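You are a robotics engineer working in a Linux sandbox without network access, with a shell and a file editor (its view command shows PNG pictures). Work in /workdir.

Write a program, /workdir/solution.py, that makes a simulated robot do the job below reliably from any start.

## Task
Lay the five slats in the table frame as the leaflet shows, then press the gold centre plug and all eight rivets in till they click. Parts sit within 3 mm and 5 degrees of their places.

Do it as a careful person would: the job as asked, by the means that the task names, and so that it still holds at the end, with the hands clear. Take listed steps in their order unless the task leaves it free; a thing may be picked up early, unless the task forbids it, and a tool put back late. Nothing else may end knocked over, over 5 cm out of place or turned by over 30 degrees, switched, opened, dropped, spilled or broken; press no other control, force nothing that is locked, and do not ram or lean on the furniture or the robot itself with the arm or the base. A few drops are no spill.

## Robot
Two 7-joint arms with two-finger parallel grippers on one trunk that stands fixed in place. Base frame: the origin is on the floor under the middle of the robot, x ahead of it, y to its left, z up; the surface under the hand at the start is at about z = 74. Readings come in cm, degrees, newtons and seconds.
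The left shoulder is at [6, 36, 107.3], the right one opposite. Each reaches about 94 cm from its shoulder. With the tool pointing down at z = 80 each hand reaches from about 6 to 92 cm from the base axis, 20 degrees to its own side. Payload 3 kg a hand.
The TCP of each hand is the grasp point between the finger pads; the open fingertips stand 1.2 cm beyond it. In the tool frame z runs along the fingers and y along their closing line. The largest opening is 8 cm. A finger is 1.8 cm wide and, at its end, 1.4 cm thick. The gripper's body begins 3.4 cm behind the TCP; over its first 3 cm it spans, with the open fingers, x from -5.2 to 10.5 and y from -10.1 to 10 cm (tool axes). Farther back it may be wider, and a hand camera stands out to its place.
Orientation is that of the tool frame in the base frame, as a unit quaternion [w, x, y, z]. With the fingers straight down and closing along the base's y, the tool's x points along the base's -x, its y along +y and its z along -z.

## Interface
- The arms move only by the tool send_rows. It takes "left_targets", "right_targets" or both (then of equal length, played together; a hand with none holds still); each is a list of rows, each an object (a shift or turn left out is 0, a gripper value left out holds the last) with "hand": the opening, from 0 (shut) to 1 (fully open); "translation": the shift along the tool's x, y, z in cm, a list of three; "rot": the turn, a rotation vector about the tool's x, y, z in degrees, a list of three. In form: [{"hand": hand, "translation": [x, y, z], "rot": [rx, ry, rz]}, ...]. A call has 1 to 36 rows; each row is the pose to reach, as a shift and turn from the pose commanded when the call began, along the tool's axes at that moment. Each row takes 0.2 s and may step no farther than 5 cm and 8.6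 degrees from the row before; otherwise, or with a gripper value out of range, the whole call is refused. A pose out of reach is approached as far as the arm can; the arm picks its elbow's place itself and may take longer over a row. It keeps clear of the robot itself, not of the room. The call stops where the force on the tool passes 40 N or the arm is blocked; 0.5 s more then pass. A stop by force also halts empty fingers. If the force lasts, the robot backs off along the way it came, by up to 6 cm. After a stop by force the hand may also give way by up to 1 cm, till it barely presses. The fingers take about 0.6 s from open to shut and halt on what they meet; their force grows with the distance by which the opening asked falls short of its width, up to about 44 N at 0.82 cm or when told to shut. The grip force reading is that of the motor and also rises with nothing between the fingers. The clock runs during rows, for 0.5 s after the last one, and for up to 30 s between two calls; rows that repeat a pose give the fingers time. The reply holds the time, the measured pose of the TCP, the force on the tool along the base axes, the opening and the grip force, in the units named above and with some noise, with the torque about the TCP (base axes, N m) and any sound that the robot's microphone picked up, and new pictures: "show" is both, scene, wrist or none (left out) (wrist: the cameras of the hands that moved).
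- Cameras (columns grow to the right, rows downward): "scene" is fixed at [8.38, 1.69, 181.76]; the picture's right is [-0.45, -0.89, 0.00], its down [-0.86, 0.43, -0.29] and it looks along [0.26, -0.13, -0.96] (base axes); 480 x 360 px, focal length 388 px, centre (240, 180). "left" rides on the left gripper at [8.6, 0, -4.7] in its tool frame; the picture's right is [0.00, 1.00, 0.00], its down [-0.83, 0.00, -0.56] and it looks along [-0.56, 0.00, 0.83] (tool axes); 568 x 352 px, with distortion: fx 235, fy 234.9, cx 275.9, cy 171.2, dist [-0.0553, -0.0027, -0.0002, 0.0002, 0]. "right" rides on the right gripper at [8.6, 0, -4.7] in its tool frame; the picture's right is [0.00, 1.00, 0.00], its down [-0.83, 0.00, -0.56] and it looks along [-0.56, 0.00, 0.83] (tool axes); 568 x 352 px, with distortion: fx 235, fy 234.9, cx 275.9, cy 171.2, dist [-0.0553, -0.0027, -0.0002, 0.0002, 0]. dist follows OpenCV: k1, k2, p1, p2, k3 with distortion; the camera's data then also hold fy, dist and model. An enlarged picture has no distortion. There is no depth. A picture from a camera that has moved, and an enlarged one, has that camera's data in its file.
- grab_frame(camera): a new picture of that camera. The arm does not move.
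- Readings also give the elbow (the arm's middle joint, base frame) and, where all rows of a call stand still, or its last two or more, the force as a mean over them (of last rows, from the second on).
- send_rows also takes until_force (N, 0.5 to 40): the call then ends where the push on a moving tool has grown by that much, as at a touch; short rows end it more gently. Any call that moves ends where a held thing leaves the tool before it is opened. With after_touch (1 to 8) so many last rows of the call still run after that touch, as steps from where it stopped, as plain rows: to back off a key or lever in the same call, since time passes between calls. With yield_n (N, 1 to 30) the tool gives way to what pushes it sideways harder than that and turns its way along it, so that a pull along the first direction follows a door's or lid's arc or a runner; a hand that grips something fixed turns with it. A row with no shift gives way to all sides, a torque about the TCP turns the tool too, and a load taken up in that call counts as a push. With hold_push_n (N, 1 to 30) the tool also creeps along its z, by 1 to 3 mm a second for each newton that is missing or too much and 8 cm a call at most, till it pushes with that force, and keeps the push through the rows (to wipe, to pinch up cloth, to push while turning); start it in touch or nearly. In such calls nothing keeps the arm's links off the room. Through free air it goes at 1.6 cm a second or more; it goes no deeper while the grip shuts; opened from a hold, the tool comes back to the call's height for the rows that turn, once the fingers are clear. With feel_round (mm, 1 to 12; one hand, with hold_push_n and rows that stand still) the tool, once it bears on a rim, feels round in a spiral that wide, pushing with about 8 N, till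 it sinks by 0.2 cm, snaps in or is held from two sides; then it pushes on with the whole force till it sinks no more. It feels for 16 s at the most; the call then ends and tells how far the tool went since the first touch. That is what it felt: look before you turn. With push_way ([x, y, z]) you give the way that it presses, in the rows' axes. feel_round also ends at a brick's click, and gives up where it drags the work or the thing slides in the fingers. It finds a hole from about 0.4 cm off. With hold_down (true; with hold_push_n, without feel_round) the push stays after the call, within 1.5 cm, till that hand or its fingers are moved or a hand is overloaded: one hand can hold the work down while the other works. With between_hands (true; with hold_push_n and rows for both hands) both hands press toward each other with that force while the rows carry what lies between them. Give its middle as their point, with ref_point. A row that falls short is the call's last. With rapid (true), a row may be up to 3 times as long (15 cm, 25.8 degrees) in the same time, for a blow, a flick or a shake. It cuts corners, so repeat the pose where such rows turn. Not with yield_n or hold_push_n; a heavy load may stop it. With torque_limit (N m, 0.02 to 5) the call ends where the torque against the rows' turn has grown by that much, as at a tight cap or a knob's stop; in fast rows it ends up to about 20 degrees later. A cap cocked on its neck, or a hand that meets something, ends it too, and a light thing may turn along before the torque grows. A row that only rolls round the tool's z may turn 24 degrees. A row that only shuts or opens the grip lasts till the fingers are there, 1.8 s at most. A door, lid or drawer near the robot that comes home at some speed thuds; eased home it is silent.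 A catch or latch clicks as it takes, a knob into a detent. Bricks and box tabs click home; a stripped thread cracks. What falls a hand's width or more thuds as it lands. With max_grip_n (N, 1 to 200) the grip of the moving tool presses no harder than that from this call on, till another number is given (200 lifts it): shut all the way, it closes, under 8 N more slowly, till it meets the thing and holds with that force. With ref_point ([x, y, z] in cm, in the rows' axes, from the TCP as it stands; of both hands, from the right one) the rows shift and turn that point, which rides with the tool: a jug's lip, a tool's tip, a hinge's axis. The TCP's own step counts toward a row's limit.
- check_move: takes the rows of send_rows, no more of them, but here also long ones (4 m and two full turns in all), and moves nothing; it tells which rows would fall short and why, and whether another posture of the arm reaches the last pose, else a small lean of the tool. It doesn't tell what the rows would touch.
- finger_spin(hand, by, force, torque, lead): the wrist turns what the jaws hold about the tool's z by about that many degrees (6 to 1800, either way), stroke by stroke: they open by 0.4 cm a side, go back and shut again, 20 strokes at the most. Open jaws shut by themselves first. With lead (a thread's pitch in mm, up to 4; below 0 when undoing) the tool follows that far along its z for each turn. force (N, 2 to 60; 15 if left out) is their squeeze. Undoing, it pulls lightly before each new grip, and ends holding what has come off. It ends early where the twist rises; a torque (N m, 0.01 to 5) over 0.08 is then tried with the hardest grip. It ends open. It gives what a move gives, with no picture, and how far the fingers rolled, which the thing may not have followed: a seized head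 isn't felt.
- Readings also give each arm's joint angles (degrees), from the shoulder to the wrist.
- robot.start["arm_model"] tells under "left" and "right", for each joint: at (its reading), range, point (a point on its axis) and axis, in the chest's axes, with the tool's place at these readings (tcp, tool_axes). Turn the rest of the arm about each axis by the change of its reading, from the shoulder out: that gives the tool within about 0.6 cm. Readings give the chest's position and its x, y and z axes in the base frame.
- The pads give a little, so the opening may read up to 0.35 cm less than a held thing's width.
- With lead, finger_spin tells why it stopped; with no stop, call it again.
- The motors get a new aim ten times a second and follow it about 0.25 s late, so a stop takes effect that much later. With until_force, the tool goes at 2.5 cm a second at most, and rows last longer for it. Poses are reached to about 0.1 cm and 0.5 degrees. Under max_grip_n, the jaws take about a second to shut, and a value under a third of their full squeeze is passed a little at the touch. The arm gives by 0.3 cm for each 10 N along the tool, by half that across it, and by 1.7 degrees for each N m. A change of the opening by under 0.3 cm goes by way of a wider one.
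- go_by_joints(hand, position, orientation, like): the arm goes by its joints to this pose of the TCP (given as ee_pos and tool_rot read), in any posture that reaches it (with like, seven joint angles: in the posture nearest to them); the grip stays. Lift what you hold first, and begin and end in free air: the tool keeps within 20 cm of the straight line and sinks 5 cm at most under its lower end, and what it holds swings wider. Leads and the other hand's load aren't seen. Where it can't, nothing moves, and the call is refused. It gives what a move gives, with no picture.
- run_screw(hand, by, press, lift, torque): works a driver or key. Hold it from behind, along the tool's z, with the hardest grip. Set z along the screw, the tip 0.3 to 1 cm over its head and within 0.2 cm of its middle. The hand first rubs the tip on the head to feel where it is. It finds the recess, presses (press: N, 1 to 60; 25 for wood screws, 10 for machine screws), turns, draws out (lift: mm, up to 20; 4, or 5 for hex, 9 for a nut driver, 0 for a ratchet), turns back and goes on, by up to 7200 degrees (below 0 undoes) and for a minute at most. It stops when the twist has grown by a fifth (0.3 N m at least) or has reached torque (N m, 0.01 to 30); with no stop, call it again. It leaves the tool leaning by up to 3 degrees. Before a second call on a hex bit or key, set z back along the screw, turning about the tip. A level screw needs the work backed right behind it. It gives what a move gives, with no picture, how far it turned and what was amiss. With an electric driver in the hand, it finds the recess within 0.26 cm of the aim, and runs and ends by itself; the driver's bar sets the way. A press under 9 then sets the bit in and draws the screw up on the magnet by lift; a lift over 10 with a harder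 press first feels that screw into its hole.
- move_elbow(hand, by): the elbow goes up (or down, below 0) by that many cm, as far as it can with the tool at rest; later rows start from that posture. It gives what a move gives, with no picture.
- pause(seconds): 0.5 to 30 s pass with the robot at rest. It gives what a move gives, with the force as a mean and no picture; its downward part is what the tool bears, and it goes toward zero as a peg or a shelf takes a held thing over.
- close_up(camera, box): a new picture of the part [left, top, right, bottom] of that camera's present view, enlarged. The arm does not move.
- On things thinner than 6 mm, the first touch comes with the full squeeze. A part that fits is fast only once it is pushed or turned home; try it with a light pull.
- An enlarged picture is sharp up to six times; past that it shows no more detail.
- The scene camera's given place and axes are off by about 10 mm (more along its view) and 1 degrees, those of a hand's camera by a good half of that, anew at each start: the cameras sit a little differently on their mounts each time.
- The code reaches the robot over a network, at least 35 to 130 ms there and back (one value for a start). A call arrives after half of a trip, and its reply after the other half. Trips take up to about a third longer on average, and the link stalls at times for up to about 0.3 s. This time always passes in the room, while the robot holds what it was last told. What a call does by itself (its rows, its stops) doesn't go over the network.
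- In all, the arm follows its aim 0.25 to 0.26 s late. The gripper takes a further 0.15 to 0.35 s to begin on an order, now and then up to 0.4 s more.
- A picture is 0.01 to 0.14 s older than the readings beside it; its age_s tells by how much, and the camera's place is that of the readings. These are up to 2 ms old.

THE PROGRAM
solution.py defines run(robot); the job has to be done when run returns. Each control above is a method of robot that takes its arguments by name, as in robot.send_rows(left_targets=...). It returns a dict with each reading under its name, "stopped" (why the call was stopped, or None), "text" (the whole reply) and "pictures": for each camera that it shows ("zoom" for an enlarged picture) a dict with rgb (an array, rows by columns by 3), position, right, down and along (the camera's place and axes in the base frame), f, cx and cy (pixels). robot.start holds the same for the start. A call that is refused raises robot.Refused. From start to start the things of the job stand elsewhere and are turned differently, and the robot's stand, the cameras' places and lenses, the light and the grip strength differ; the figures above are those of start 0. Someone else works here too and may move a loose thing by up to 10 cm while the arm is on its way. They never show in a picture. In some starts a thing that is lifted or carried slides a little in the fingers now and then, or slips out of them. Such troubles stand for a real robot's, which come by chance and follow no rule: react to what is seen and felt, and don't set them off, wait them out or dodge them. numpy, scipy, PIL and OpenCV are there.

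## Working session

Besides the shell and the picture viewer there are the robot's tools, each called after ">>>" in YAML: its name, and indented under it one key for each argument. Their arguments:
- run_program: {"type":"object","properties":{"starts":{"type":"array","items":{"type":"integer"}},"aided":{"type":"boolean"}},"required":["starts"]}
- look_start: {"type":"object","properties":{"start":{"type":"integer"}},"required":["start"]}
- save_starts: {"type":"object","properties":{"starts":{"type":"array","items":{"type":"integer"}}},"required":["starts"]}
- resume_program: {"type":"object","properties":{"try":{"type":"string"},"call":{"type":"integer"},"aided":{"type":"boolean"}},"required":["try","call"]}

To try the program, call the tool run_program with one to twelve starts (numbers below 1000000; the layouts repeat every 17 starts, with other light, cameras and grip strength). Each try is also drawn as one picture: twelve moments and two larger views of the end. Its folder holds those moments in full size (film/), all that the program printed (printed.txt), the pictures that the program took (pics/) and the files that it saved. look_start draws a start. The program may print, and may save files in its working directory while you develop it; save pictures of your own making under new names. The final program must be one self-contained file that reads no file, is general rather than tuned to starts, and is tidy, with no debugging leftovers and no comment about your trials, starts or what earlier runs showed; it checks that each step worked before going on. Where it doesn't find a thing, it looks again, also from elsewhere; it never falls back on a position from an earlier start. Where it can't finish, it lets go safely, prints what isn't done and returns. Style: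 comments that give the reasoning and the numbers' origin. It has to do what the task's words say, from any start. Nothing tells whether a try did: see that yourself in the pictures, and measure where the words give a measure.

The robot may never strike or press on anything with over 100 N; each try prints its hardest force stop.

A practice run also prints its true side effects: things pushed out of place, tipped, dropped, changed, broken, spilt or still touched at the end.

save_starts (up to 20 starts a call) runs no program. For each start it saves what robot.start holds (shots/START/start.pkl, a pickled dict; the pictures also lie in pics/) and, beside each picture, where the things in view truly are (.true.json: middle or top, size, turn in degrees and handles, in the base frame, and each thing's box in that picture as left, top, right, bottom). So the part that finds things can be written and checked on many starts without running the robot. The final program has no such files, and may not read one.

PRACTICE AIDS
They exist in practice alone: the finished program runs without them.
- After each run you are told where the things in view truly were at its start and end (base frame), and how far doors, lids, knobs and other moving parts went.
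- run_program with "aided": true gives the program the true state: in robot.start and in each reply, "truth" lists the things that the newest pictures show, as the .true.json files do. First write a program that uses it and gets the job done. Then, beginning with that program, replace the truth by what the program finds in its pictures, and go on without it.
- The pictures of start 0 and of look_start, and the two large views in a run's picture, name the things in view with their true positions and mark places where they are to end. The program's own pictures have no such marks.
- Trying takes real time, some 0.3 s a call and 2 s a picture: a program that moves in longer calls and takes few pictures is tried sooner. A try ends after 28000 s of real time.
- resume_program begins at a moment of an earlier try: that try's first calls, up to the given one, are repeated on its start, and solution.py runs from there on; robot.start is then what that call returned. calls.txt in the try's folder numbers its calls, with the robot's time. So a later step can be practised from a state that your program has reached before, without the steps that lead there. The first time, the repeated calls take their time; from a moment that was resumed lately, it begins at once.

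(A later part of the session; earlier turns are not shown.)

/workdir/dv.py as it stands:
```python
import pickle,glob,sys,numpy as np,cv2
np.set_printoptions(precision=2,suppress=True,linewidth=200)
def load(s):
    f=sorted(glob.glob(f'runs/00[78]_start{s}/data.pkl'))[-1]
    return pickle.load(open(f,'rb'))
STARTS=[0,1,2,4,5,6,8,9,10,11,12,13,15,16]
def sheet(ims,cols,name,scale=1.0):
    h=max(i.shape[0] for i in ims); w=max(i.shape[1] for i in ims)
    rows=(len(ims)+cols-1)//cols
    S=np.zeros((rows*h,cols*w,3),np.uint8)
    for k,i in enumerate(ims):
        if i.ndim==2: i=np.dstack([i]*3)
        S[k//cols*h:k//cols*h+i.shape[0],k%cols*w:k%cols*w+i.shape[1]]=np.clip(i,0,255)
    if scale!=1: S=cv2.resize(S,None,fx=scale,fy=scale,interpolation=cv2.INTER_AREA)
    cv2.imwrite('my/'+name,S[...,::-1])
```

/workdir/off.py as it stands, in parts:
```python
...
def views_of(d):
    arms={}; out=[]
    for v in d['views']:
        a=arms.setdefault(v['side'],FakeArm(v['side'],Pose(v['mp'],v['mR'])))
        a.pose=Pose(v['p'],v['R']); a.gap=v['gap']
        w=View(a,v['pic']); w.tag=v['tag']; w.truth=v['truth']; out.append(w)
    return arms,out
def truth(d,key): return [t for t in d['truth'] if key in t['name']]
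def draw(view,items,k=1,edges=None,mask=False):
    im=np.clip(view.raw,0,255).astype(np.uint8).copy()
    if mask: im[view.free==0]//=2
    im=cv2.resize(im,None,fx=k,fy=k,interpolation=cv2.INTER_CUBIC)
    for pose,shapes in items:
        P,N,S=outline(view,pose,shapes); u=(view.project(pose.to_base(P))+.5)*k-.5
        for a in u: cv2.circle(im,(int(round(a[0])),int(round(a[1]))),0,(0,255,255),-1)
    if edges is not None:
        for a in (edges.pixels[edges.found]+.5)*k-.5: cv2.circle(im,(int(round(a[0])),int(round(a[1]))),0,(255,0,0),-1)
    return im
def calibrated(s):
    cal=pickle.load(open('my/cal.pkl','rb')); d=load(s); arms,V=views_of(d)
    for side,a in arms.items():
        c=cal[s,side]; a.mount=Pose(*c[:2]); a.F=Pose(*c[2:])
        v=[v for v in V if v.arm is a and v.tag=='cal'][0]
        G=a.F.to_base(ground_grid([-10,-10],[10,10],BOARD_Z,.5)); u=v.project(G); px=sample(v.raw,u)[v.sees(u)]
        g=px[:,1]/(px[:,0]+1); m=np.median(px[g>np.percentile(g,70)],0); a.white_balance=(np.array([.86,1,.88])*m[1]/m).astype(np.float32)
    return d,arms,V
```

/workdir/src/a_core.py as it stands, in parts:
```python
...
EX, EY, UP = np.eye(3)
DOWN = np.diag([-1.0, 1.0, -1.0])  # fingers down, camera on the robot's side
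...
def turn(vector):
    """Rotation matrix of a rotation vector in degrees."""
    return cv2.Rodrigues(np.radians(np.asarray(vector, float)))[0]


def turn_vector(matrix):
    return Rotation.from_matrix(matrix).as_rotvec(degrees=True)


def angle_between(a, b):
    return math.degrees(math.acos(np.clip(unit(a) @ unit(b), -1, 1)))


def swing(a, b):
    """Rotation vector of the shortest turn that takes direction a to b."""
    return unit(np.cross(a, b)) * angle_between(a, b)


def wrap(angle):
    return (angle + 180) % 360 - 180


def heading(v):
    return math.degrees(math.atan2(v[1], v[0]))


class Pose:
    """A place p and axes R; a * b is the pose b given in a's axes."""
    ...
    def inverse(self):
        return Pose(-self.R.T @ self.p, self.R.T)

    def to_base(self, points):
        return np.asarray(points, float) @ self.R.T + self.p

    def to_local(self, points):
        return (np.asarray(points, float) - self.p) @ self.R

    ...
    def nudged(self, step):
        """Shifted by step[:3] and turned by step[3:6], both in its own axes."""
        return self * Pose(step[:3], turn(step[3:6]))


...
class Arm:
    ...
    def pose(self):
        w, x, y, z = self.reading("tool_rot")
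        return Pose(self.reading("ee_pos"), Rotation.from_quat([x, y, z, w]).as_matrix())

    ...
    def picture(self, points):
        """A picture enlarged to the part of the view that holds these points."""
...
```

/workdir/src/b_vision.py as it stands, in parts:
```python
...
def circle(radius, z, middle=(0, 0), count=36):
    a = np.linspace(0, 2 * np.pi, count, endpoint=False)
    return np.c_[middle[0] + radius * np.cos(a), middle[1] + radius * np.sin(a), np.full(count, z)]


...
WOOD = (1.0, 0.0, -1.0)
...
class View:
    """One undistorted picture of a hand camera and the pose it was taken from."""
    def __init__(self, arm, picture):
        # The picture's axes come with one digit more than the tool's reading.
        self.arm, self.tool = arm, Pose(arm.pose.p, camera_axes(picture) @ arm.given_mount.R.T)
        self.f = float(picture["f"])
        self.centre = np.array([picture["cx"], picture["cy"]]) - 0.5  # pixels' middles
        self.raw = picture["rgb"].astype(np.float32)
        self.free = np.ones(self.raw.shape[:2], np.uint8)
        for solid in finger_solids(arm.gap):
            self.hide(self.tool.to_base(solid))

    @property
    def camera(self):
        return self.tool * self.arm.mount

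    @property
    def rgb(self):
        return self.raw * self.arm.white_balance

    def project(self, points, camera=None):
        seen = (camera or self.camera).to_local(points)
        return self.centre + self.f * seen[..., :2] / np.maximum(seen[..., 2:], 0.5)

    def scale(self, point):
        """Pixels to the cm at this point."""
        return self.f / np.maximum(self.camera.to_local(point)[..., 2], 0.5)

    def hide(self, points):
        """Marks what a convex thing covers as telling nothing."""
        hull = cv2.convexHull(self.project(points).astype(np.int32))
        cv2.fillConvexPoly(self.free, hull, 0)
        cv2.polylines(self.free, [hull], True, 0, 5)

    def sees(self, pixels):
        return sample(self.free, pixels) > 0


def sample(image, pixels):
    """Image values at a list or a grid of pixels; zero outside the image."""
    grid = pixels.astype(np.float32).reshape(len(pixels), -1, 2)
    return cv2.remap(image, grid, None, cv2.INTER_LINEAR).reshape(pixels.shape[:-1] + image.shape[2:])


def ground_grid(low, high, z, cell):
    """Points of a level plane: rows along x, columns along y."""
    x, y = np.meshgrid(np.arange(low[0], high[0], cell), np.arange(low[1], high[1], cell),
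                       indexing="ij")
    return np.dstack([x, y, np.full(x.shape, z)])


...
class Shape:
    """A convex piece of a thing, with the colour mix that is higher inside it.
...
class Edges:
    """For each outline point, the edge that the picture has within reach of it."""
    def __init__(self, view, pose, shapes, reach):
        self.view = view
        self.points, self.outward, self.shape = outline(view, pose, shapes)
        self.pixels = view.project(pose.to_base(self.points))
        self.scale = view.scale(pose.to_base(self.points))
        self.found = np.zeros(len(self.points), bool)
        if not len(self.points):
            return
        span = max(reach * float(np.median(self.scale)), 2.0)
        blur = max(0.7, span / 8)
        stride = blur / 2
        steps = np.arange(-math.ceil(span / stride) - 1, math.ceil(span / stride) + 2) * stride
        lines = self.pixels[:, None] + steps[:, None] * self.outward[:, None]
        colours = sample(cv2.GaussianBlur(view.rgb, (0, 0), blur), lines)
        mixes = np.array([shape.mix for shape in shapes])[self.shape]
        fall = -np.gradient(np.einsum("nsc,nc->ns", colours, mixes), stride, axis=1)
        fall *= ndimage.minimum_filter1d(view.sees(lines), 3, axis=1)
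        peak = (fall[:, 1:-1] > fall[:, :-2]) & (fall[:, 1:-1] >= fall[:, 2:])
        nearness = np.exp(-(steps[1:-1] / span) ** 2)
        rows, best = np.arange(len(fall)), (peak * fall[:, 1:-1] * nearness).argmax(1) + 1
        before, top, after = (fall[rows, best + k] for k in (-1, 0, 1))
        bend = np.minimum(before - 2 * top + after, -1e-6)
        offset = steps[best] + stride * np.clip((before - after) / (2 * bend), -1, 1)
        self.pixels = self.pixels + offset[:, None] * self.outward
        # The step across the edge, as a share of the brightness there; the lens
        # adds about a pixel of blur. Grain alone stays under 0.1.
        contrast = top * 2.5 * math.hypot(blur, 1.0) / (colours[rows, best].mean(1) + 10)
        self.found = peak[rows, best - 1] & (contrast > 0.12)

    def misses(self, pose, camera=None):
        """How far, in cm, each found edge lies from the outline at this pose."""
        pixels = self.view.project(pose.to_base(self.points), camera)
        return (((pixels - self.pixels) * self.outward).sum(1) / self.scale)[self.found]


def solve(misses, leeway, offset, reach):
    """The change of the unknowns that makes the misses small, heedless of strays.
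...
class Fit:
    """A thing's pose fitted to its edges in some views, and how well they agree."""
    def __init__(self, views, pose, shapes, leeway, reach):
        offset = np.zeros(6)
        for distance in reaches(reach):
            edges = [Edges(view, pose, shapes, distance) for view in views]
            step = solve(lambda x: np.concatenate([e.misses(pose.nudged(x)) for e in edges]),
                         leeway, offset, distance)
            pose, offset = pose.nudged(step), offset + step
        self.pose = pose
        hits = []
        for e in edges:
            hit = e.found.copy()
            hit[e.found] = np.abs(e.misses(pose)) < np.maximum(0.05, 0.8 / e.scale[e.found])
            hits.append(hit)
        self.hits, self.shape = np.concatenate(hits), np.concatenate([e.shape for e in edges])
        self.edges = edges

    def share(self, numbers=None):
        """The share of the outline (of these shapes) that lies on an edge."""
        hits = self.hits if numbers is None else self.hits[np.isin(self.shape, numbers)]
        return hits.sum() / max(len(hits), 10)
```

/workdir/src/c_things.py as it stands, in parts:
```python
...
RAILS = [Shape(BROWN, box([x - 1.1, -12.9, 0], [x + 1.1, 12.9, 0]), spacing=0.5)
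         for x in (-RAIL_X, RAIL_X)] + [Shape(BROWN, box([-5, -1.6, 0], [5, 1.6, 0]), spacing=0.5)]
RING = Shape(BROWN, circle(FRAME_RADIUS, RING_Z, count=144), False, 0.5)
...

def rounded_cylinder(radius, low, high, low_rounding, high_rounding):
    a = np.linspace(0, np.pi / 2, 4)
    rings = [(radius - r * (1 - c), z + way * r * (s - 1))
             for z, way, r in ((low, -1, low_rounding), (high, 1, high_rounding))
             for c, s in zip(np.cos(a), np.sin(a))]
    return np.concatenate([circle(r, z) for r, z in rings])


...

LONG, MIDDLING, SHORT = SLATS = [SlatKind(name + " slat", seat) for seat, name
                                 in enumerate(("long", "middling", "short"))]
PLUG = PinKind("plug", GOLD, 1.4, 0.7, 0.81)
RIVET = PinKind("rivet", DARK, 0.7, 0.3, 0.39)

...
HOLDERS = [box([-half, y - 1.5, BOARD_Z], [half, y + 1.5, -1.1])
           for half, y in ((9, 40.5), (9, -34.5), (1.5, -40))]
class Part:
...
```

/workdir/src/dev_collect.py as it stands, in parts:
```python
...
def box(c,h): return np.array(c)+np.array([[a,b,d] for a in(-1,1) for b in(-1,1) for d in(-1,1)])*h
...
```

View /workdir/my/a.png

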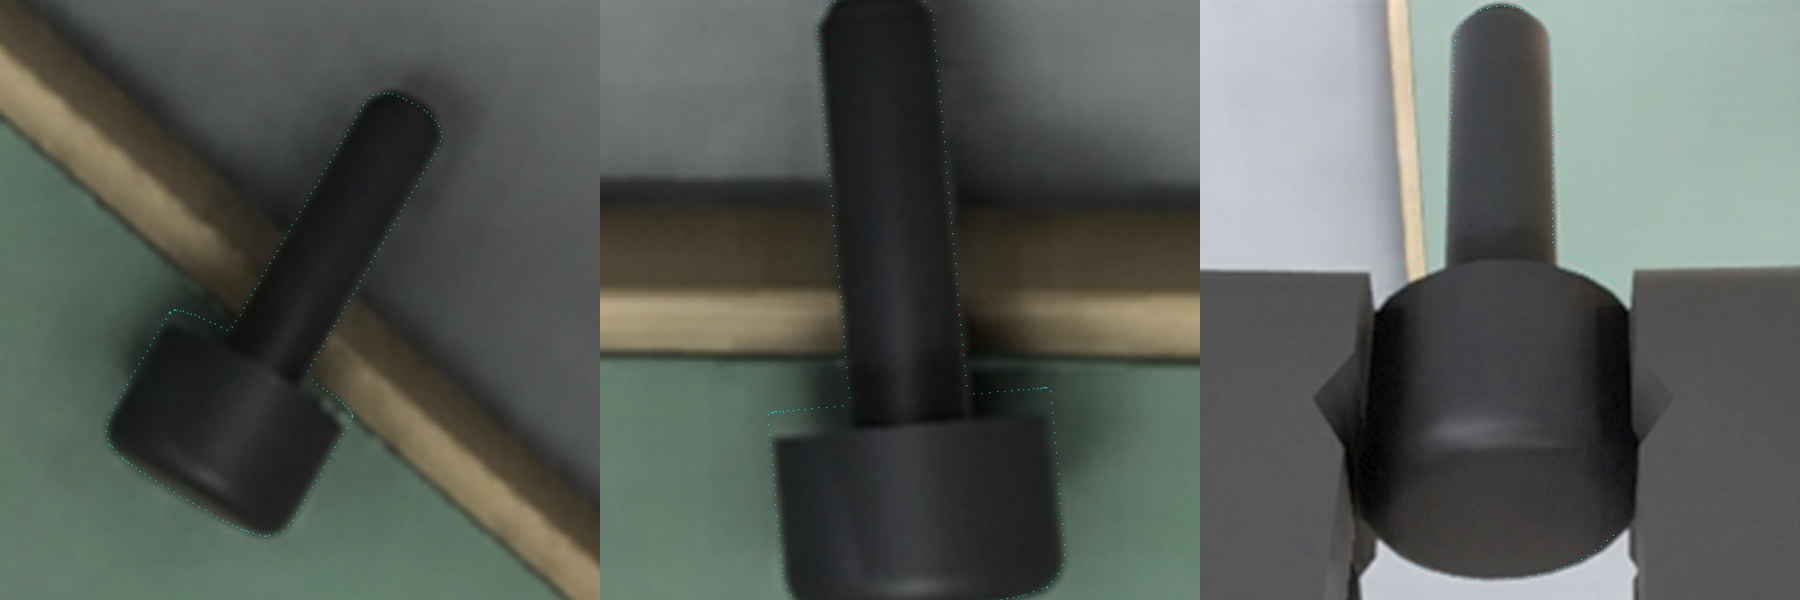

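```bash
cd /workdir && cat > t11.py <<'EOF'
from off import *
def mk(g,mix): 
    R,r,hl,rh,rt,L=g
    return [Shape(mix,rounded_cylinder(R,-hl,.5,0.005,rh),spacing=.1),Shape(DARK,rounded_cylinder(r,-L,-.3,rt,.02),spacing=.1)]
def cost(shapes,items):
    out=[]
    for vs,g,lee,w,sg in items:
        edges=[Edges(v,g,shapes,.12) for v in vs]
        st=solve(lambda x:np.concatenate([e.misses(g.nudged(x)) for e in edges]),lee,np.zeros(6),.1)
        m=np.concatenate([e.misses(g.nudged(st)) for e in edges]); out.append(w*np.mean(np.log1p((m/sg)**2)))
    return np.mean(out)
H={PLUG:[],RIVET:[]}; I={PLUG:[],RIVET:[]}
for s in STARTS:
    d,arms,V=calibrated(s)
    for kind in H:
        for t in truth(d,kind.name)[:1]:
            vs=[v for v in V if v.tag=='%s %.1f %.1f'%(t['name'],*t['centre'][:2])]
            if t['tilt']==0 and len(vs)==2:
                f=Fit(vs,Pose(np.array(t['centre'])+UP),kind.shapes,[.3,.3,.3,0,0,0],.3); H[kind].append((vs,f.pose,np.array(t['centre'])+UP))
d,arms,V=calibrated(15)
for name,kind in [('hold5',PLUG),('over5',PLUG),('hold6',RIVET),('over6',RIVET),('hold7',RIVET),('over7',RIVET)]:
    z=pickle.load(open(f'runs/004_start15/{name}.pkl','rb')); a=arms['right']; a.pose=Pose(z['tcp'],z['R']); a.gap=2.6 if kind is PLUG else 1.27
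    v=View(a,z); I[kind].append(([v],v.tool*Pose([0,-.03,.78],DOWN)))
for kind,g0 in[(RIVET,[.7,.29,.4,.2,.12,2.5]),(PLUG,[1.4,.7,.4,.2,.12,2.5])]:
    g=np.array(g0,float); it=[h[:2]+([.3,.3,.3,0,0,0],1,.02) for h in H[kind]]+[h+([.3,.1,.3,1,.5,0],2,.01) for h in I[kind]]
    c=cost(mk(g,kind.mix),it); print(kind.name,c,len(it))
    for st in(.04,.02,.01,.005):
        for i in range(6):
            for sg in(1,-1):
                while True:
                    h=g.copy(); h[i]+=sg*st
                    if h[i]<0: break
                    c2=cost(mk(h,kind.mix),it)
                    if c2<c: g,c=h,c2
                    else: break
    print(g.round(3).tolist(),c)
    o=[]
    for vs,p,t in H[kind]:
        f=Fit(vs,p,mk(g,kind.mix),[.5,.5,.5,10,10,0],.3); o.append(np.r_[f.pose.p-t,np.degrees(f.pose.R[:2,2])])
    print(np.mean(o,0).round(3).tolist(),np.std(o,0).round(3).tolist())
    for vs,p in I[kind]:
        f=Fit(vs,p,mk(g,kind.mix),[.5,.1,.5,1,10,0],.3); r=vs[0].tool.inverse()*f.pose; print(r.p.round(3).tolist(),r.R[:,2].round(3).tolist(),len(f.hits))
EOF
python3 t11.py
```

```text
rivet 0.7081022900257391 16
[0.695, 0.29, 0.41, 0.235, 0.1, 2.5] 0.6755245968958155
[-0.005, 0.02, 0.045, 0.152, 0.143] [0.022, 0.02, 0.037, 0.167, 0.156]
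[0.052, -0.049, 0.746] [0.007, 0.01, -1.0] 63
[0.005, -0.047, 0.768] [0.001, 0.009, -1.0] 64
[0.07, -0.023, 0.677] [-0.007, 0.005, -1.0] 62
[0.047, -0.022, 0.692] [0.001, 0.004, -1.0] 63
plug 0.7523230426886439 14
[1.385, 0.69, 0.42, 0.22, 0.16, 2.5] 0.5070756707891756
[0.002, 0.006, 0.077, -0.332, -0.082] [0.023, 0.022, 0.039, 0.313, 0.361]
[0.074, -0.018, 0.692] [-0.008, 0.002, -1.0] 75
[-0.088, -0.026, 0.81] [0.02, 0.002, -1.0] 90
```

```bash
cd /workdir && python3 - <<'EOF'
p='src/c_things.py'; s=open(p).read()
a=s.index('def rounded_cylinder'); b=s.index('LONG, MIDDLING')
s=s[:a]+'''def rounded_cylinder(radius, flat_end, round_end, rounding):
    way, a = np.sign(round_end - flat_end), np.linspace(0, np.pi / 2, 4)
    return np.concatenate([circle(radius, flat_end)] + [
        circle(radius - rounding * (1 - c), round_end - way * rounding * (1 - s))
        for c, s in zip(np.cos(a), np.sin(a))])


class PinKind:
    """A rivet or the plug: origin in its head, the stem toward -z."""
    top, underside, tip = 0.5, -0.4, -2.5

    def __init__(self, name, mix, head_radius, stem_radius, hole_radius):
        self.name = name
        self.width, self.stem_radius, self.hole_radius = 2 * head_radius, stem_radius, hole_radius
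        self.solids = [rounded_cylinder(head_radius, self.underside, self.top, 0.22),
                       rounded_cylinder(stem_radius, 0.0, self.tip, 0.12)]
        self.corners = np.concatenate(self.solids)
        self.shapes = [Shape(mix, self.solids[0], spacing=0.1),
                       Shape(DARK, self.solids[1], spacing=0.1)]


'''+s[b:]
s=s.replace('PinKind("plug", GOLD, 1.4, 0.7, 0.81)','PinKind("plug", GOLD, 1.39, 0.69, 0.81)').replace('DARK, 0.7, 0.3, 0.39','DARK, 0.7, 0.29, 0.39')
open(p,'w').write(s)
EOF
cat > src/d_find.py <<'EOF'


# ---------------------------------------------------------------- finding things

def ramp(values, low, high):
    return np.clip((values - low) / (high - low), 0, 1).astype(np.float32)


def disc(radius):
    size = 2 * int(radius) + 1
    return cv2.getStructuringElement(cv2.MORPH_ELLIPSE, (size, size))


def woodness(view):
    """Red less blue, over the brightness: teak has 0.5 to 1, all else under 0.3."""
    rgb = cv2.GaussianBlur(view.rgb, (0, 0), 0.7)
    return ramp((rgb[..., 0] - rgb[..., 2]) / (rgb.mean(2) + 5), 0.25, 0.5)


def goldness(view):
    """The lack of blue against green: about 0.8 on the plug, 0.5 on teak."""
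    rgb = cv2.GaussianBlur(view.rgb, (0, 0), 0.7)
    return ramp((rgb[..., 1] - rgb[..., 2]) / (rgb[..., 1] + 10), 0.45, 0.65)


def blackness(view, scale):
    """Colourless, and darker than what lies within 1.5 cm by more than a shadow is."""
    light = cv2.GaussianBlur(view.rgb.mean(2), (0, 0), 0.7)
    ground = cv2.morphologyEx(light, cv2.MORPH_CLOSE, np.ones((2 * int(1.5 * scale) + 1,) * 2))
    return ramp(1 - light / (ground + 1), 0.15, 0.5) * (1 - woodness(view))


def seen_at(views, images, points):
    """Each view's image at the points, and whether the view sees them."""
    pixels = [view.project(points) for view in views]
    return (np.array([sample(image, at) for image, at in zip(images, pixels)]),
            np.array([view.sees(at) for view, at in zip(views, pixels)]))


def mean_seen(values, seen, least=1):
    count = seen.sum(0)
    return ((values * seen).sum(0) / np.maximum(count, 1) * (count >= least)).astype(np.float32)


def stencil(polygons, yaw, half, cell):
    """Convex outlines, turned by yaw and filled in on a square grid round the origin."""
    middle = int(half / cell)
    image = np.zeros((2 * middle + 1,) * 2, np.float32)
    for polygon in polygons:
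        corners = (polygon @ turn(yaw * UP).T)[:, 1::-1] / cell + middle
        cv2.fillConvexPoly(image, cv2.convexHull(np.round(16 * corners).astype(np.int32)), 1, shift=4)
    return image


def best_match(image, grid, templates):
    """The score and pose of the best of the (yaw, template) pairs on a ground grid."""
    best = (-np.inf, None)
    for yaw, template in templates:
        scores = cv2.filter2D(image, -1, template, borderType=cv2.BORDER_CONSTANT)
        at = np.unravel_index(scores.argmax(), scores.shape)
        if scores[at] > best[0]:
            best = (scores[at], Pose(grid[at], turn(yaw * UP)))
    return best


def contrast_template(inside, rim):
    """Scores the mean inside a stencil less the mean of a rim of so many cells round it."""
    outside = cv2.dilate(inside, disc(rim)) - inside
    return inside / inside.sum() - outside / outside.sum()


def find_frame(view, grid, cell):
    """The frame's ring and rails, brown on the green board; None if they aren't there."""
    redness = np.log((view.rgb[..., 0] + 5) / (view.rgb[..., 1] + 5))
    values, seen = seen_at([view], [redness], grid)
    green = np.percentile(values[seen], 5)
    image = ramp(values[0] - green, 0.05, 0.25)
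    templates = []
    for yaw in range(-90, 90, 3):
        ring = (stencil([RING.corners], 0, 17, cell)
                - stencil([RING.corners * 0.94], 0, 17, cell))
        rails = stencil([rail.corners for rail in RAILS], yaw, 17, cell)
        templates.append((yaw, contrast_template(np.maximum(ring, rails), 1.6 / cell)))
    score, pose = best_match(image, grid, templates)
    return pose, score


SLAT_LEEWAY = [2, 2, 1.5, 3, 4, 8]


def fit_slat(views, kind, pose, reach, leeway=SLAT_LEEWAY):
    """The slat's pose and a score from 0 to 1; outline and holes both have to match."""
    if reach > 0.5:  # from far off the small holes would catch on to the wrong edges
        pose = Fit(views, pose, kind.shapes[:1], leeway, reach).pose
    fit = Fit(views, pose, kind.shapes, leeway, 0.4)
    return fit.pose, (fit.share([0]) + fit.share([1, 2])) / 2


def find_slats(views, grid, cell):
    """The slats that lie in the area of a ground grid, best match first."""
    wood = mean_seen(*seen_at(views, [woodness(view) for view in views], grid))
    templates = {kind: [(yaw, contrast_template(stencil([kind.top], yaw, 16, cell), 1 / cell))
                        for yaw in range(0, 360 if kind.seat else 180, 4)] for kind in SLATS}
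    found = []
    for _ in range(8):
        score, rough = max((best_match(wood, grid, templates[kind]) for kind in SLATS),
                           key=lambda match: match[0])
        if score < 0.3:
            break
        # The stencils differ little, so the edges and holes decide which slat it is.
        fits = [(kind, *fit_slat(views, kind, rough.nudged([0, 0, 0, 0, 0, flip]), 1.5))
                for kind in SLATS for flip in ((0, 180) if kind.seat else (0,))]
        kind, pose, quality = max(fits, key=lambda fit: fit[2])
        DEBUG.append((score, sorted(round(f[2], 2) for f in fits)))
        if quality > 0.5:
            found.append(Part(kind, pose))
        else:
            pose = rough
        place = np.abs(pose.to_local(grid))
        wood[(place[..., 0] < kind.top[:, 0].max() + 0.5) & (place[..., 1] < 2.3)] = 0
    return found


def directions(count):
    """Directions spread evenly from straight up to somewhat below level."""
    z = np.linspace(1, -0.35, count)
    a = np.arange(count) * np.pi * (3 - math.sqrt(5))
    return np.c_[np.sqrt(1 - z**2) * np.cos(a), np.sqrt(1 - z**2) * np.sin(a), z]


def fit_pin(views, kind, pose, reach, leeway=(1, 1, 1, 20, 20, 0)):
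    fit = Fit(views, pose, kind.shapes, leeway, reach)
    return fit.pose, fit.share()


def find_pins(views, kind, grid, cell, heights):
    """Pins of one kind over a ground grid: a blob that all views put in one place."""
    scales = [float(np.median(view.scale(grid))) for view in views]
    black = [blackness(view, scale) for view, scale in zip(views, scales)]
    heads = [goldness(view) for view in views] if kind is PLUG else black
    blob = contrast_template(stencil([circle(0.4 * kind.width, 0)], 0, 3, cell), 0.9 / cell)
    scores = []
    for height in heights:
        values, seen = seen_at(views, heads, grid + height * UP)
        values = np.array([cv2.filter2D(layer, -1, blob) for layer in values])
        seen = np.array([cv2.erode(layer.astype(np.uint8), disc(0.7 / cell)) for layer in seen])
        # The square root lets a view that shows nothing there weigh heavily.
        scores.append(mean_seen(np.sqrt(np.maximum(values, 0)), seen, least=2) ** 2)
    scores = np.array(scores)
    body = [np.maximum(a, b) for a, b in zip(black, heads)]
    axes, found = directions(300), []
    for _ in range(12):
        level, row, column = np.unravel_index(scores.argmax(), scores.shape)
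        score = scores[level, row, column]
        if score < 0.25:
            break
        head = grid[row, column] + heights[level] * UP
        stems = head + axes[:, None] * np.linspace(-0.9, kind.tip + 0.1, 6)[:, None]
        match = mean_seen(*seen_at(views, body, stems)).mean(1)
        axis = axes[(match + 0.03 * axes[:, 2]).argmax()]
        pose, quality = fit_pin(views, kind, Pose(head, turn(swing(UP, axis))), 0.5)
        found.append(Part(kind, pose)); found[-1].q = (score, match.max(), quality)
        scores[:, np.linalg.norm(grid - head, axis=2) ** 2 - heights[level] ** 2 < (0.5 * kind.width + 0.5) ** 2] = 0
    return found
DEBUG = []
EOF
cat > t13.py <<'EOF'
from off import *
import time
for s in STARTS:
    d=load(s); arms,V=views_of(d); c=np.array(truth(d,'frame')[0]['centre'])
    t=time.time(); p,sc=find_frame(V[0],ground_grid([25,-35],[90,35],78.5,.4),.4)
    print(s,'frame',p.p-c,heading(p.R[:,0]),'%.2f t %.1f'%(sc,time.time()-t))
    d,arms,V=calibrated(s)
    for side,a in arms.items():
        vs=[v for v in V if v.arm is a and v.tag=='survey']; F=a.F
        for v in vs:
            for h in HOLDERS: v.hide(F.to_base(h))
            v.hide(F.to_base(box([21,-28,-4.5],[45,28,-4.5])))
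        t=time.time(); DEBUG.clear()
        g=F.to_base(ground_grid([-22,10 if side=='left' else -60],[36,60 if side=='left' else -10],-2.3,.4))
        S=find_slats(vs,g,.4)
        for p in S:
            cen=p.pose.to_base([0,0,-.7]); T=min(truth(d,'slat'),key=lambda t:np.linalg.norm(cen-t['centre']))
            print('   ',side[0],p.kind.name[:4],T['name'][:4],cen-T['centre'],'yaw %.1f'%wrap(heading(p.pose.R[:,0])-T['yaw']-90),'tilt %.1f %d'%(angle_between(p.pose.R[:,2],UP),T['tilt']))
        print('   ',[(round(float(a),2),[float(x) for x in b[-2:]]) for a,b in DEBUG],'t %.1f'%(time.time()-t))
EOF
python3 t13.py
```

```text
0 frame [-0.6 -0.2  1.4] 0.0 0.65 t 0.3
    l midd midd [-0.05  0.04 -0.05] yaw -180.0 tilt 0.3 0
    l long long [-0.04  0.03 -0.07] yaw -0.1 tilt 1.7 0
    l shor shor [-0.04  0.04 -0.07] yaw -180.0 tilt 0.3 0
    [(0.95, [0.78, 0.86]), (0.9, [0.34, 0.85]), (0.9, [0.74, 0.91])] t 12.2
    r midd midd [-0.07  0.14 -0.13] yaw 179.9 tilt 2.1 0
    r shor shor [ 0.05  0.08 -0.05] yaw 179.6 tilt 2.0 0
    [(0.87, [0.6, 0.65]), (0.83, [0.54, 0.71])] t 8.4
1 frame [-0.8 -0.4  1.4] 0.0 0.76 t 0.3
    l midd midd [-0.02  0.01 -0.  ] yaw -179.9 tilt 1.5 0
    l shor shor [-0.01  0.03 -0.  ] yaw -180.0 tilt 0.9 0
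    l long long [-0.01 -0.02 -0.13] yaw -0.1 tilt 3.4 0
    [(0.95, [0.76, 0.84]), (0.91, [0.72, 0.92]), (0.9, [0.31, 0.82])] t 9.8
    r shor shor [-0.05  0.05 -0.12] yaw 179.9 tilt 2.1 0
    r midd midd [-0.04  0.07 -0.11] yaw 180.0 tilt 1.5 0
    [(0.91, [0.69, 0.81]), (0.89, [0.67, 0.75])] t 6.8
2 frame [-0.  -0.6  1.4] 0.0 0.75 t 0.3
    l midd midd [-0.05  0.01  0.02] yaw -179.9 tilt 2.3 0
    l long long [-0.02 -0.01 -0.02] yaw -0.1 tilt 1.7 0
    l shor shor [-0.01  0.06  0.08] yaw 180.0 tilt 2.1 0
    [(0.93, [0.75, 0.85]), (0.92, [0.42, 0.94]), (0.91, [0.74, 0.94])] t 9.7
    r midd midd [-0.02  0.03 -0.04] yaw -180.0 tilt 0.9 0
    r shor shor [-0.02  0.01 -0.05] yaw -180.0 tilt 0.8 0
    [(0.9, [0.9, 0.98]), (0.89, [0.74, 0.93])] t 6.0
4 frame [0.2 0.2 1.4] 0.0 0.57 t 0.3
    l midd midd [-0.03 -0.    0.03] yaw 179.9 tilt 0.8 0
    l long long [-0.02 -0.09 -0.16] yaw 0.0 tilt 2.7 0
    l shor shor [-0.03  0.03  0.02] yaw -180.0 tilt 3.0 0
    [(0.93, [0.78, 0.86]), (0.91, [0.32, 0.89]), (0.9, [0.74, 0.94])] t 8.8
    r shor shor [-0.07  0.03 -0.04] yaw 179.8 tilt 0.7 0
    r midd midd [ 0.11  0.07 -0.04] yaw -179.8 tilt 0.7 0
    [(0.9, [0.54, 0.69]), (0.9, [0.58, 0.67])] t 5.8
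5 frame [-0.6  0.2  1.4] 0.0 0.56 t 0.3
    l midd midd [-0.05  0.03  0.08] yaw 180.0 tilt 1.6 0
    l long long [-0.03  0.01 -0.02] yaw -0.0 tilt 0.3 0
    l shor shor [-0.03  0.05 -0.06] yaw 179.7 tilt 2.9 5
    [(0.94, [0.76, 0.84]), (0.9, [0.32, 0.82]), (0.82, [0.7, 0.91])] t 8.9
    r shor shor [-0.03  0.04 -0.09] yaw 180.0 tilt 2.1 0
    r midd midd [-0.03  0.08 -0.15] yaw -180.0 tilt 4.3 0
    [(0.91, [0.66, 0.82]), (0.9, [0.66, 0.73])] t 6.4
6 frame [-0.2 -0.4  1.4] 0.0 0.69 t 0.3
    l midd midd [0.05 0.03 0.08] yaw 179.9 tilt 0.7 0
    l long long [-0.01 -0.02 -0.13] yaw -0.1 tilt 3.6 0
    l shor shor [0.02 0.03 0.05] yaw -179.7 tilt 0.7 0
    [(0.94, [0.67, 0.76]), (0.9, [0.32, 0.8]), (0.86, [0.71, 0.86])] t 9.4
    r shor shor [ 0.    0.08 -0.13] yaw -179.9 tilt 2.4 0
    r midd midd [-0.01  0.06 -0.05] yaw -179.9 tilt 0.1 0
    [(0.91, [0.72, 0.88]), (0.9, [0.76, 0.83])] t 6.4
8 frame [-0.6 -0.8  1.4] 0.0 0.72 t 0.3
    l midd midd [0.05 0.01 0.03] yaw -180.0 tilt 0.1 0
    l shor shor [0.03 0.04 0.06] yaw 179.9 tilt 3.9 0
    l long long [-0.01 -0.09 -0.22] yaw -0.1 tilt 3.2 0
    [(0.95, [0.64, 0.7]), (0.93, [0.65, 0.84]), (0.9, [0.31, 0.77])] t 9.1
    r shor shor [ 0.01  0.   -0.06] yaw -179.9 tilt 1.1 0
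    r midd midd [0.03 0.01 0.03] yaw -179.8 tilt 3.9 0
    [(0.92, [0.72, 0.89]), (0.89, [0.78, 0.87])] t 6.2
9 frame [-0.8  0.8  1.4] 0.0 0.64 t 0.3
    l midd midd [ 0.01  0.   -0.09] yaw -179.9 tilt 3.8 0
    l shor shor [ 0.09  0.07 -0.  ] yaw 179.9 tilt 2.3 0
    l long long [ 0.04 -0.02 -0.16] yaw -0.1 tilt 1.7 0
    [(0.93, [0.67, 0.82]), (0.91, [0.64, 0.82]), (0.9, [0.31, 0.83])] t 8.5
    r shor shor [ 0.01  0.05 -0.04] yaw 179.8 tilt 0.2 0
    r midd midd [ 0.01  0.11 -0.12] yaw -180.0 tilt 3.9 0
    [(0.89, [0.61, 0.7]), (0.88, [0.58, 0.65])] t 5.5
10 frame [ 0.4 -0.8  1.4] 0.0 0.69 t 0.3
    l long long [-0.03 -0.   -0.1 ] yaw -0.2 tilt 0.5 0
    l shor shor [-0.09 -0.   -0.12] yaw 179.9 tilt 5.1 5
    l midd midd [ 0.   -0.01  0.04] yaw 179.5 tilt 1.4 0
    [(0.9, [0.32, 0.84]), (0.88, [0.77, 0.95]), (0.87, [0.71, 0.79])] t 8.9
    r midd midd [ 0.01  0.05 -0.2 ] yaw -179.8 tilt 2.3 0
    r shor shor [-0.02  0.01 -0.15] yaw -179.9 tilt 1.3 0
    [(0.91, [0.77, 0.83]), (0.9, [0.7, 0.88])] t 6.4
11 frame [-0.4  0.4  1.4] 0.0 0.62 t 0.3
    l midd midd [-0.07 -0.03 -0.  ] yaw -179.8 tilt 4.5 0
    l long long [-0.04 -0.06 -0.12] yaw 0.0 tilt 3.5 0
    l shor shor [0.08 0.07 0.2 ] yaw 179.4 tilt 3.1 0
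    [(0.96, [0.62, 0.76]), (0.91, [0.31, 0.79]), (0.9, [0.64, 0.81])] t 9.0
    r shor shor [-0.08  0.05 -0.15] yaw 179.8 tilt 2.0 0
    r midd midd [-0.03  0.09 -0.22] yaw -180.0 tilt 3.9 0
    [(0.91, [0.63, 0.8]), (0.89, [0.62, 0.7])] t 6.4
12 frame [ 0.2 -1.   1.4] 0.0 0.72 t 0.3
    l midd midd [-0.06 -0.03 -0.05] yaw -179.9 tilt 0.7 0
    l long long [-0.03 -0.04 -0.08] yaw -0.1 tilt 1.0 0
    l shor shor [ 0.08  0.04 -0.26] yaw 180.0 tilt 6.3 5
    [(0.94, [0.71, 0.8]), (0.91, [0.32, 0.87]), (0.77, [0.71, 0.93])] t 8.5
    r shor shor [-0.01 -0.   -0.08] yaw 179.9 tilt 1.9 0
    r midd midd [ 0.02  0.03 -0.03] yaw 180.0 tilt 3.4 0
    [(0.91, [0.71, 0.86]), (0.88, [0.81, 0.89])] t 5.8
13 frame [ 0.2 -0.2  1.4] 0.0 0.69 t 0.3
    l midd midd [-0.11 -0.03 -0.09] yaw -179.7 tilt 2.1 0
    l long long [-0.02 -0.03 -0.11] yaw -0.1 tilt 1.7 0
    l shor shor [ 0.16  0.13 -0.31] yaw -179.4 tilt 1.5 0
    [(0.95, [0.58, 0.68]), (0.92, [0.32, 0.77]), (0.83, [0.22, 0.77])] t 9.4
    r shor shor [-0.06  0.07 -0.03] yaw 179.9 tilt 0.3 0
    r midd midd [-0.01  0.09  0.01] yaw -179.9 tilt 3.1 0
    [(0.92, [0.68, 0.86]), (0.87, [0.75, 0.85])] t 6.0
15 frame [-0.2 -0.   1.4] 0.0 0.64 t 0.3
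    l midd midd [ 0.01 -0.    0.07] yaw 180.0 tilt 0.5 0
    l shor shor [0.02 0.03 0.06] yaw 179.8 tilt 2.5 0
    l long long [-0.05 -0.09 -0.19] yaw 0.0 tilt 3.5 0
    [(0.95, [0.65, 0.73]), (0.93, [0.66, 0.86]), (0.89, [0.31, 0.77])] t 9.2
    r shor shor [-0.01  0.01 -0.09] yaw 180.0 tilt 0.2 0
    r midd midd [-0.04  0.08 -0.18] yaw -179.9 tilt 2.7 0
    [(0.92, [0.69, 0.86]), (0.87, [0.69, 0.74])] t 6.5
16 frame [0.4 0.8 1.4] 0.0 0.54 t 0.3
    l long long [-0.   -0.03 -0.11] yaw -0.0 tilt 0.1 0
    l shor shor [0.04 0.04 0.03] yaw 180.0 tilt 1.4 0
    l midd midd [ 0.03 -0.05 -0.09] yaw -179.9 tilt 2.8 0
    [(0.92, [0.34, 0.88]), (0.92, [0.74, 0.96]), (0.78, [0.77, 0.89])] t 8.8
    r shor shor [-0.01  0.06 -0.11] yaw 179.9 tilt 3.0 0
    r midd midd [ 0.01  0.11 -0.17] yaw -179.9 tilt 5.6 0
    [(0.91, [0.64, 0.78]), (0.88, [0.63, 0.68])] t 5.8
```

```bash
cd /workdir && python3 - <<'EOF'
p='src/b_vision.py'; s=open(p).read()
s=s.replace('''        self.raw = picture["rgb"].astype(np.float32)
        self.free = np.ones(self.raw.shape[:2], np.uint8)
''','''        self.rgb = picture["rgb"] * arm.white_balance
        self.blurs = {}
        self.free = np.ones(self.rgb.shape[:2], np.uint8)
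''')
s=s.replace('''    @property
    def rgb(self):
        return self.raw * self.arm.white_balance
''','''    def blurred(self, blur):
        if blur not in self.blurs:
            self.blurs[blur] = cv2.GaussianBlur(self.rgb, (0, 0), blur)
        return self.blurs[blur]
''')
s=s.replace("blur = max(0.7, span / 8)","blur = 0.7 * 1.5 ** max(0, round(math.log(span / 6, 1.5)))  # an eighth of the span")
s=s.replace("cv2.GaussianBlur(view.rgb, (0, 0), blur), lines","view.blurred(blur), lines")
s=s.replace('''        self.hits, self.shape = np.concatenate(hits), np.concatenate([e.shape for e in edges])
        self.edges = edges

    def share(self, numbers=None):
        """The share of the outline (of these shapes) that lies on an edge."""
        hits = self.hits if numbers is None else self.hits[np.isin(self.shape, numbers)]
        return hits.sum() / max(len(hits), 10)
''','''        self.hits = np.concatenate(hits)
        self.points = np.concatenate([e.points for e in edges])
        self.shape = np.concatenate([e.shape for e in edges])
        self.edges = edges

    def share(self, which=slice(None)):
        """The share of the outline, or of some of its points, that lies on an edge."""
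        return self.hits[which].sum() / max(len(self.hits[which]), 10)
''')
open(p,'w').write(s)
p='src/d_find.py'; s=open(p).read()
s=s.replace("cv2.GaussianBlur(view.rgb, (0, 0), 0.7)","view.blurred(0.7)").replace("cv2.GaussianBlur(view.rgb.mean(2), (0, 0), 0.7)","view.blurred(0.7).mean(2)")
open(p,'w').write(s)
p='off.py'; s=open(p).read()
s=s.replace("view.raw","view.rgb").replace("v.raw","v.rgb").replace("    return d,arms,V\n","    for v in V: v.rgb=v.rgb*v.arm.white_balance\n    return d,arms,V\n")
open(p,'w').write(s)
EOF
cat > t14.py <<'EOF'
from off import *
import time
rng=np.random.default_rng(0)
items=[]
for s in STARTS:
    d,arms,V=calibrated(s)
    for t in truth(d,'slat'):
        kind=[k for k in SLATS if k.name[:4]==t['name'][:4]][0]
        vs=[v for v in V if v.tag=='%s %.1f %.1f'%(t['name'],*t['centre'][:2])]
        sv=[v for v in V if v.tag=='survey' and v.arm is vs[0].arm]
        for v in vs+sv:
            for h in HOLDERS: v.hide(v.arm.F.to_base(h))
        if t['tilt']==0: items.append((kind,vs,sv,Pose(np.array(t['centre'])+.7*UP,turn((t['yaw']-90)*UP))))
for name in('sil','top','both'):
  for w in(1,2):
    o=[];q=[];t0=time.time()
    for it in items[::2]:
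        kind,T=it[0],it[3]; H=kind.shapes[1:]
        sh={'sil':[kind.shapes[0]],'top':[Shape(WOOD,kind.top,spacing=.4)],'both':[kind.shapes[0],Shape(WOOD,kind.top,False,.4)]}[name]
        p=T.nudged(rng.normal(0,1,6)*[.3,.3,.4,0,0,1.5])
        p=Fit(it[w],p,sh,SLAT_LEEWAY,1.5).pose
        f=Fit(it[w],p,sh+H,SLAT_LEEWAY,.4); r=T.inverse()*f.pose; o.append(np.r_[r.p,turn_vector(r.R)]); q.append(f.share())
    o=np.array(o); print(name,w,o.mean(0),o.std(0),abs(o).max(0),np.percentile(q,[0,50]),'%.1f'%(time.time()-t0))
EOF
python3 t14.py
```

```text
sil 1 [-0.01 -0.   -0.02 -0.34 -0.02 -0.02] [0.03 0.03 0.04 0.72 0.19 0.11] [0.12 0.07 0.11 1.59 0.46 0.46] [0.71 0.85] 7.4
sil 2 [ 0.01 -0.01 -0.05 -0.26  0.14 -0.04] [0.04 0.05 0.08 2.17 0.35 0.15] [0.1  0.12 0.19 4.06 1.25 0.62] [0.67 0.78] 8.1
top 1 [-0.   -0.01 -0.05  0.3  -0.01 -0.03] [0.03 0.03 0.04 0.73 0.12 0.13] [0.07 0.06 0.15 1.51 0.36 0.52] [0.9  0.97] 5.0
top 2 [ 0.01 -0.   -0.04 -0.91  0.03 -0.04] [0.04 0.04 0.05 1.92 0.21 0.14] [0.08 0.09 0.12 4.78 0.51 0.53] [0.85 0.95] 6.9
both 1 [-0.   -0.01 -0.04  0.26 -0.02 -0.03] [0.03 0.03 0.04 0.64 0.14 0.12] [0.08 0.06 0.13 1.25 0.44 0.48] [0.82 0.9 ] 6.8
both 2 [ 0.01 -0.01 -0.05 -0.76  0.08 -0.05] [0.03 0.04 0.06 2.41 0.24 0.14] [0.09 0.09 0.15 7.34 0.7  0.61] [0.76 0.86] 9.2
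```

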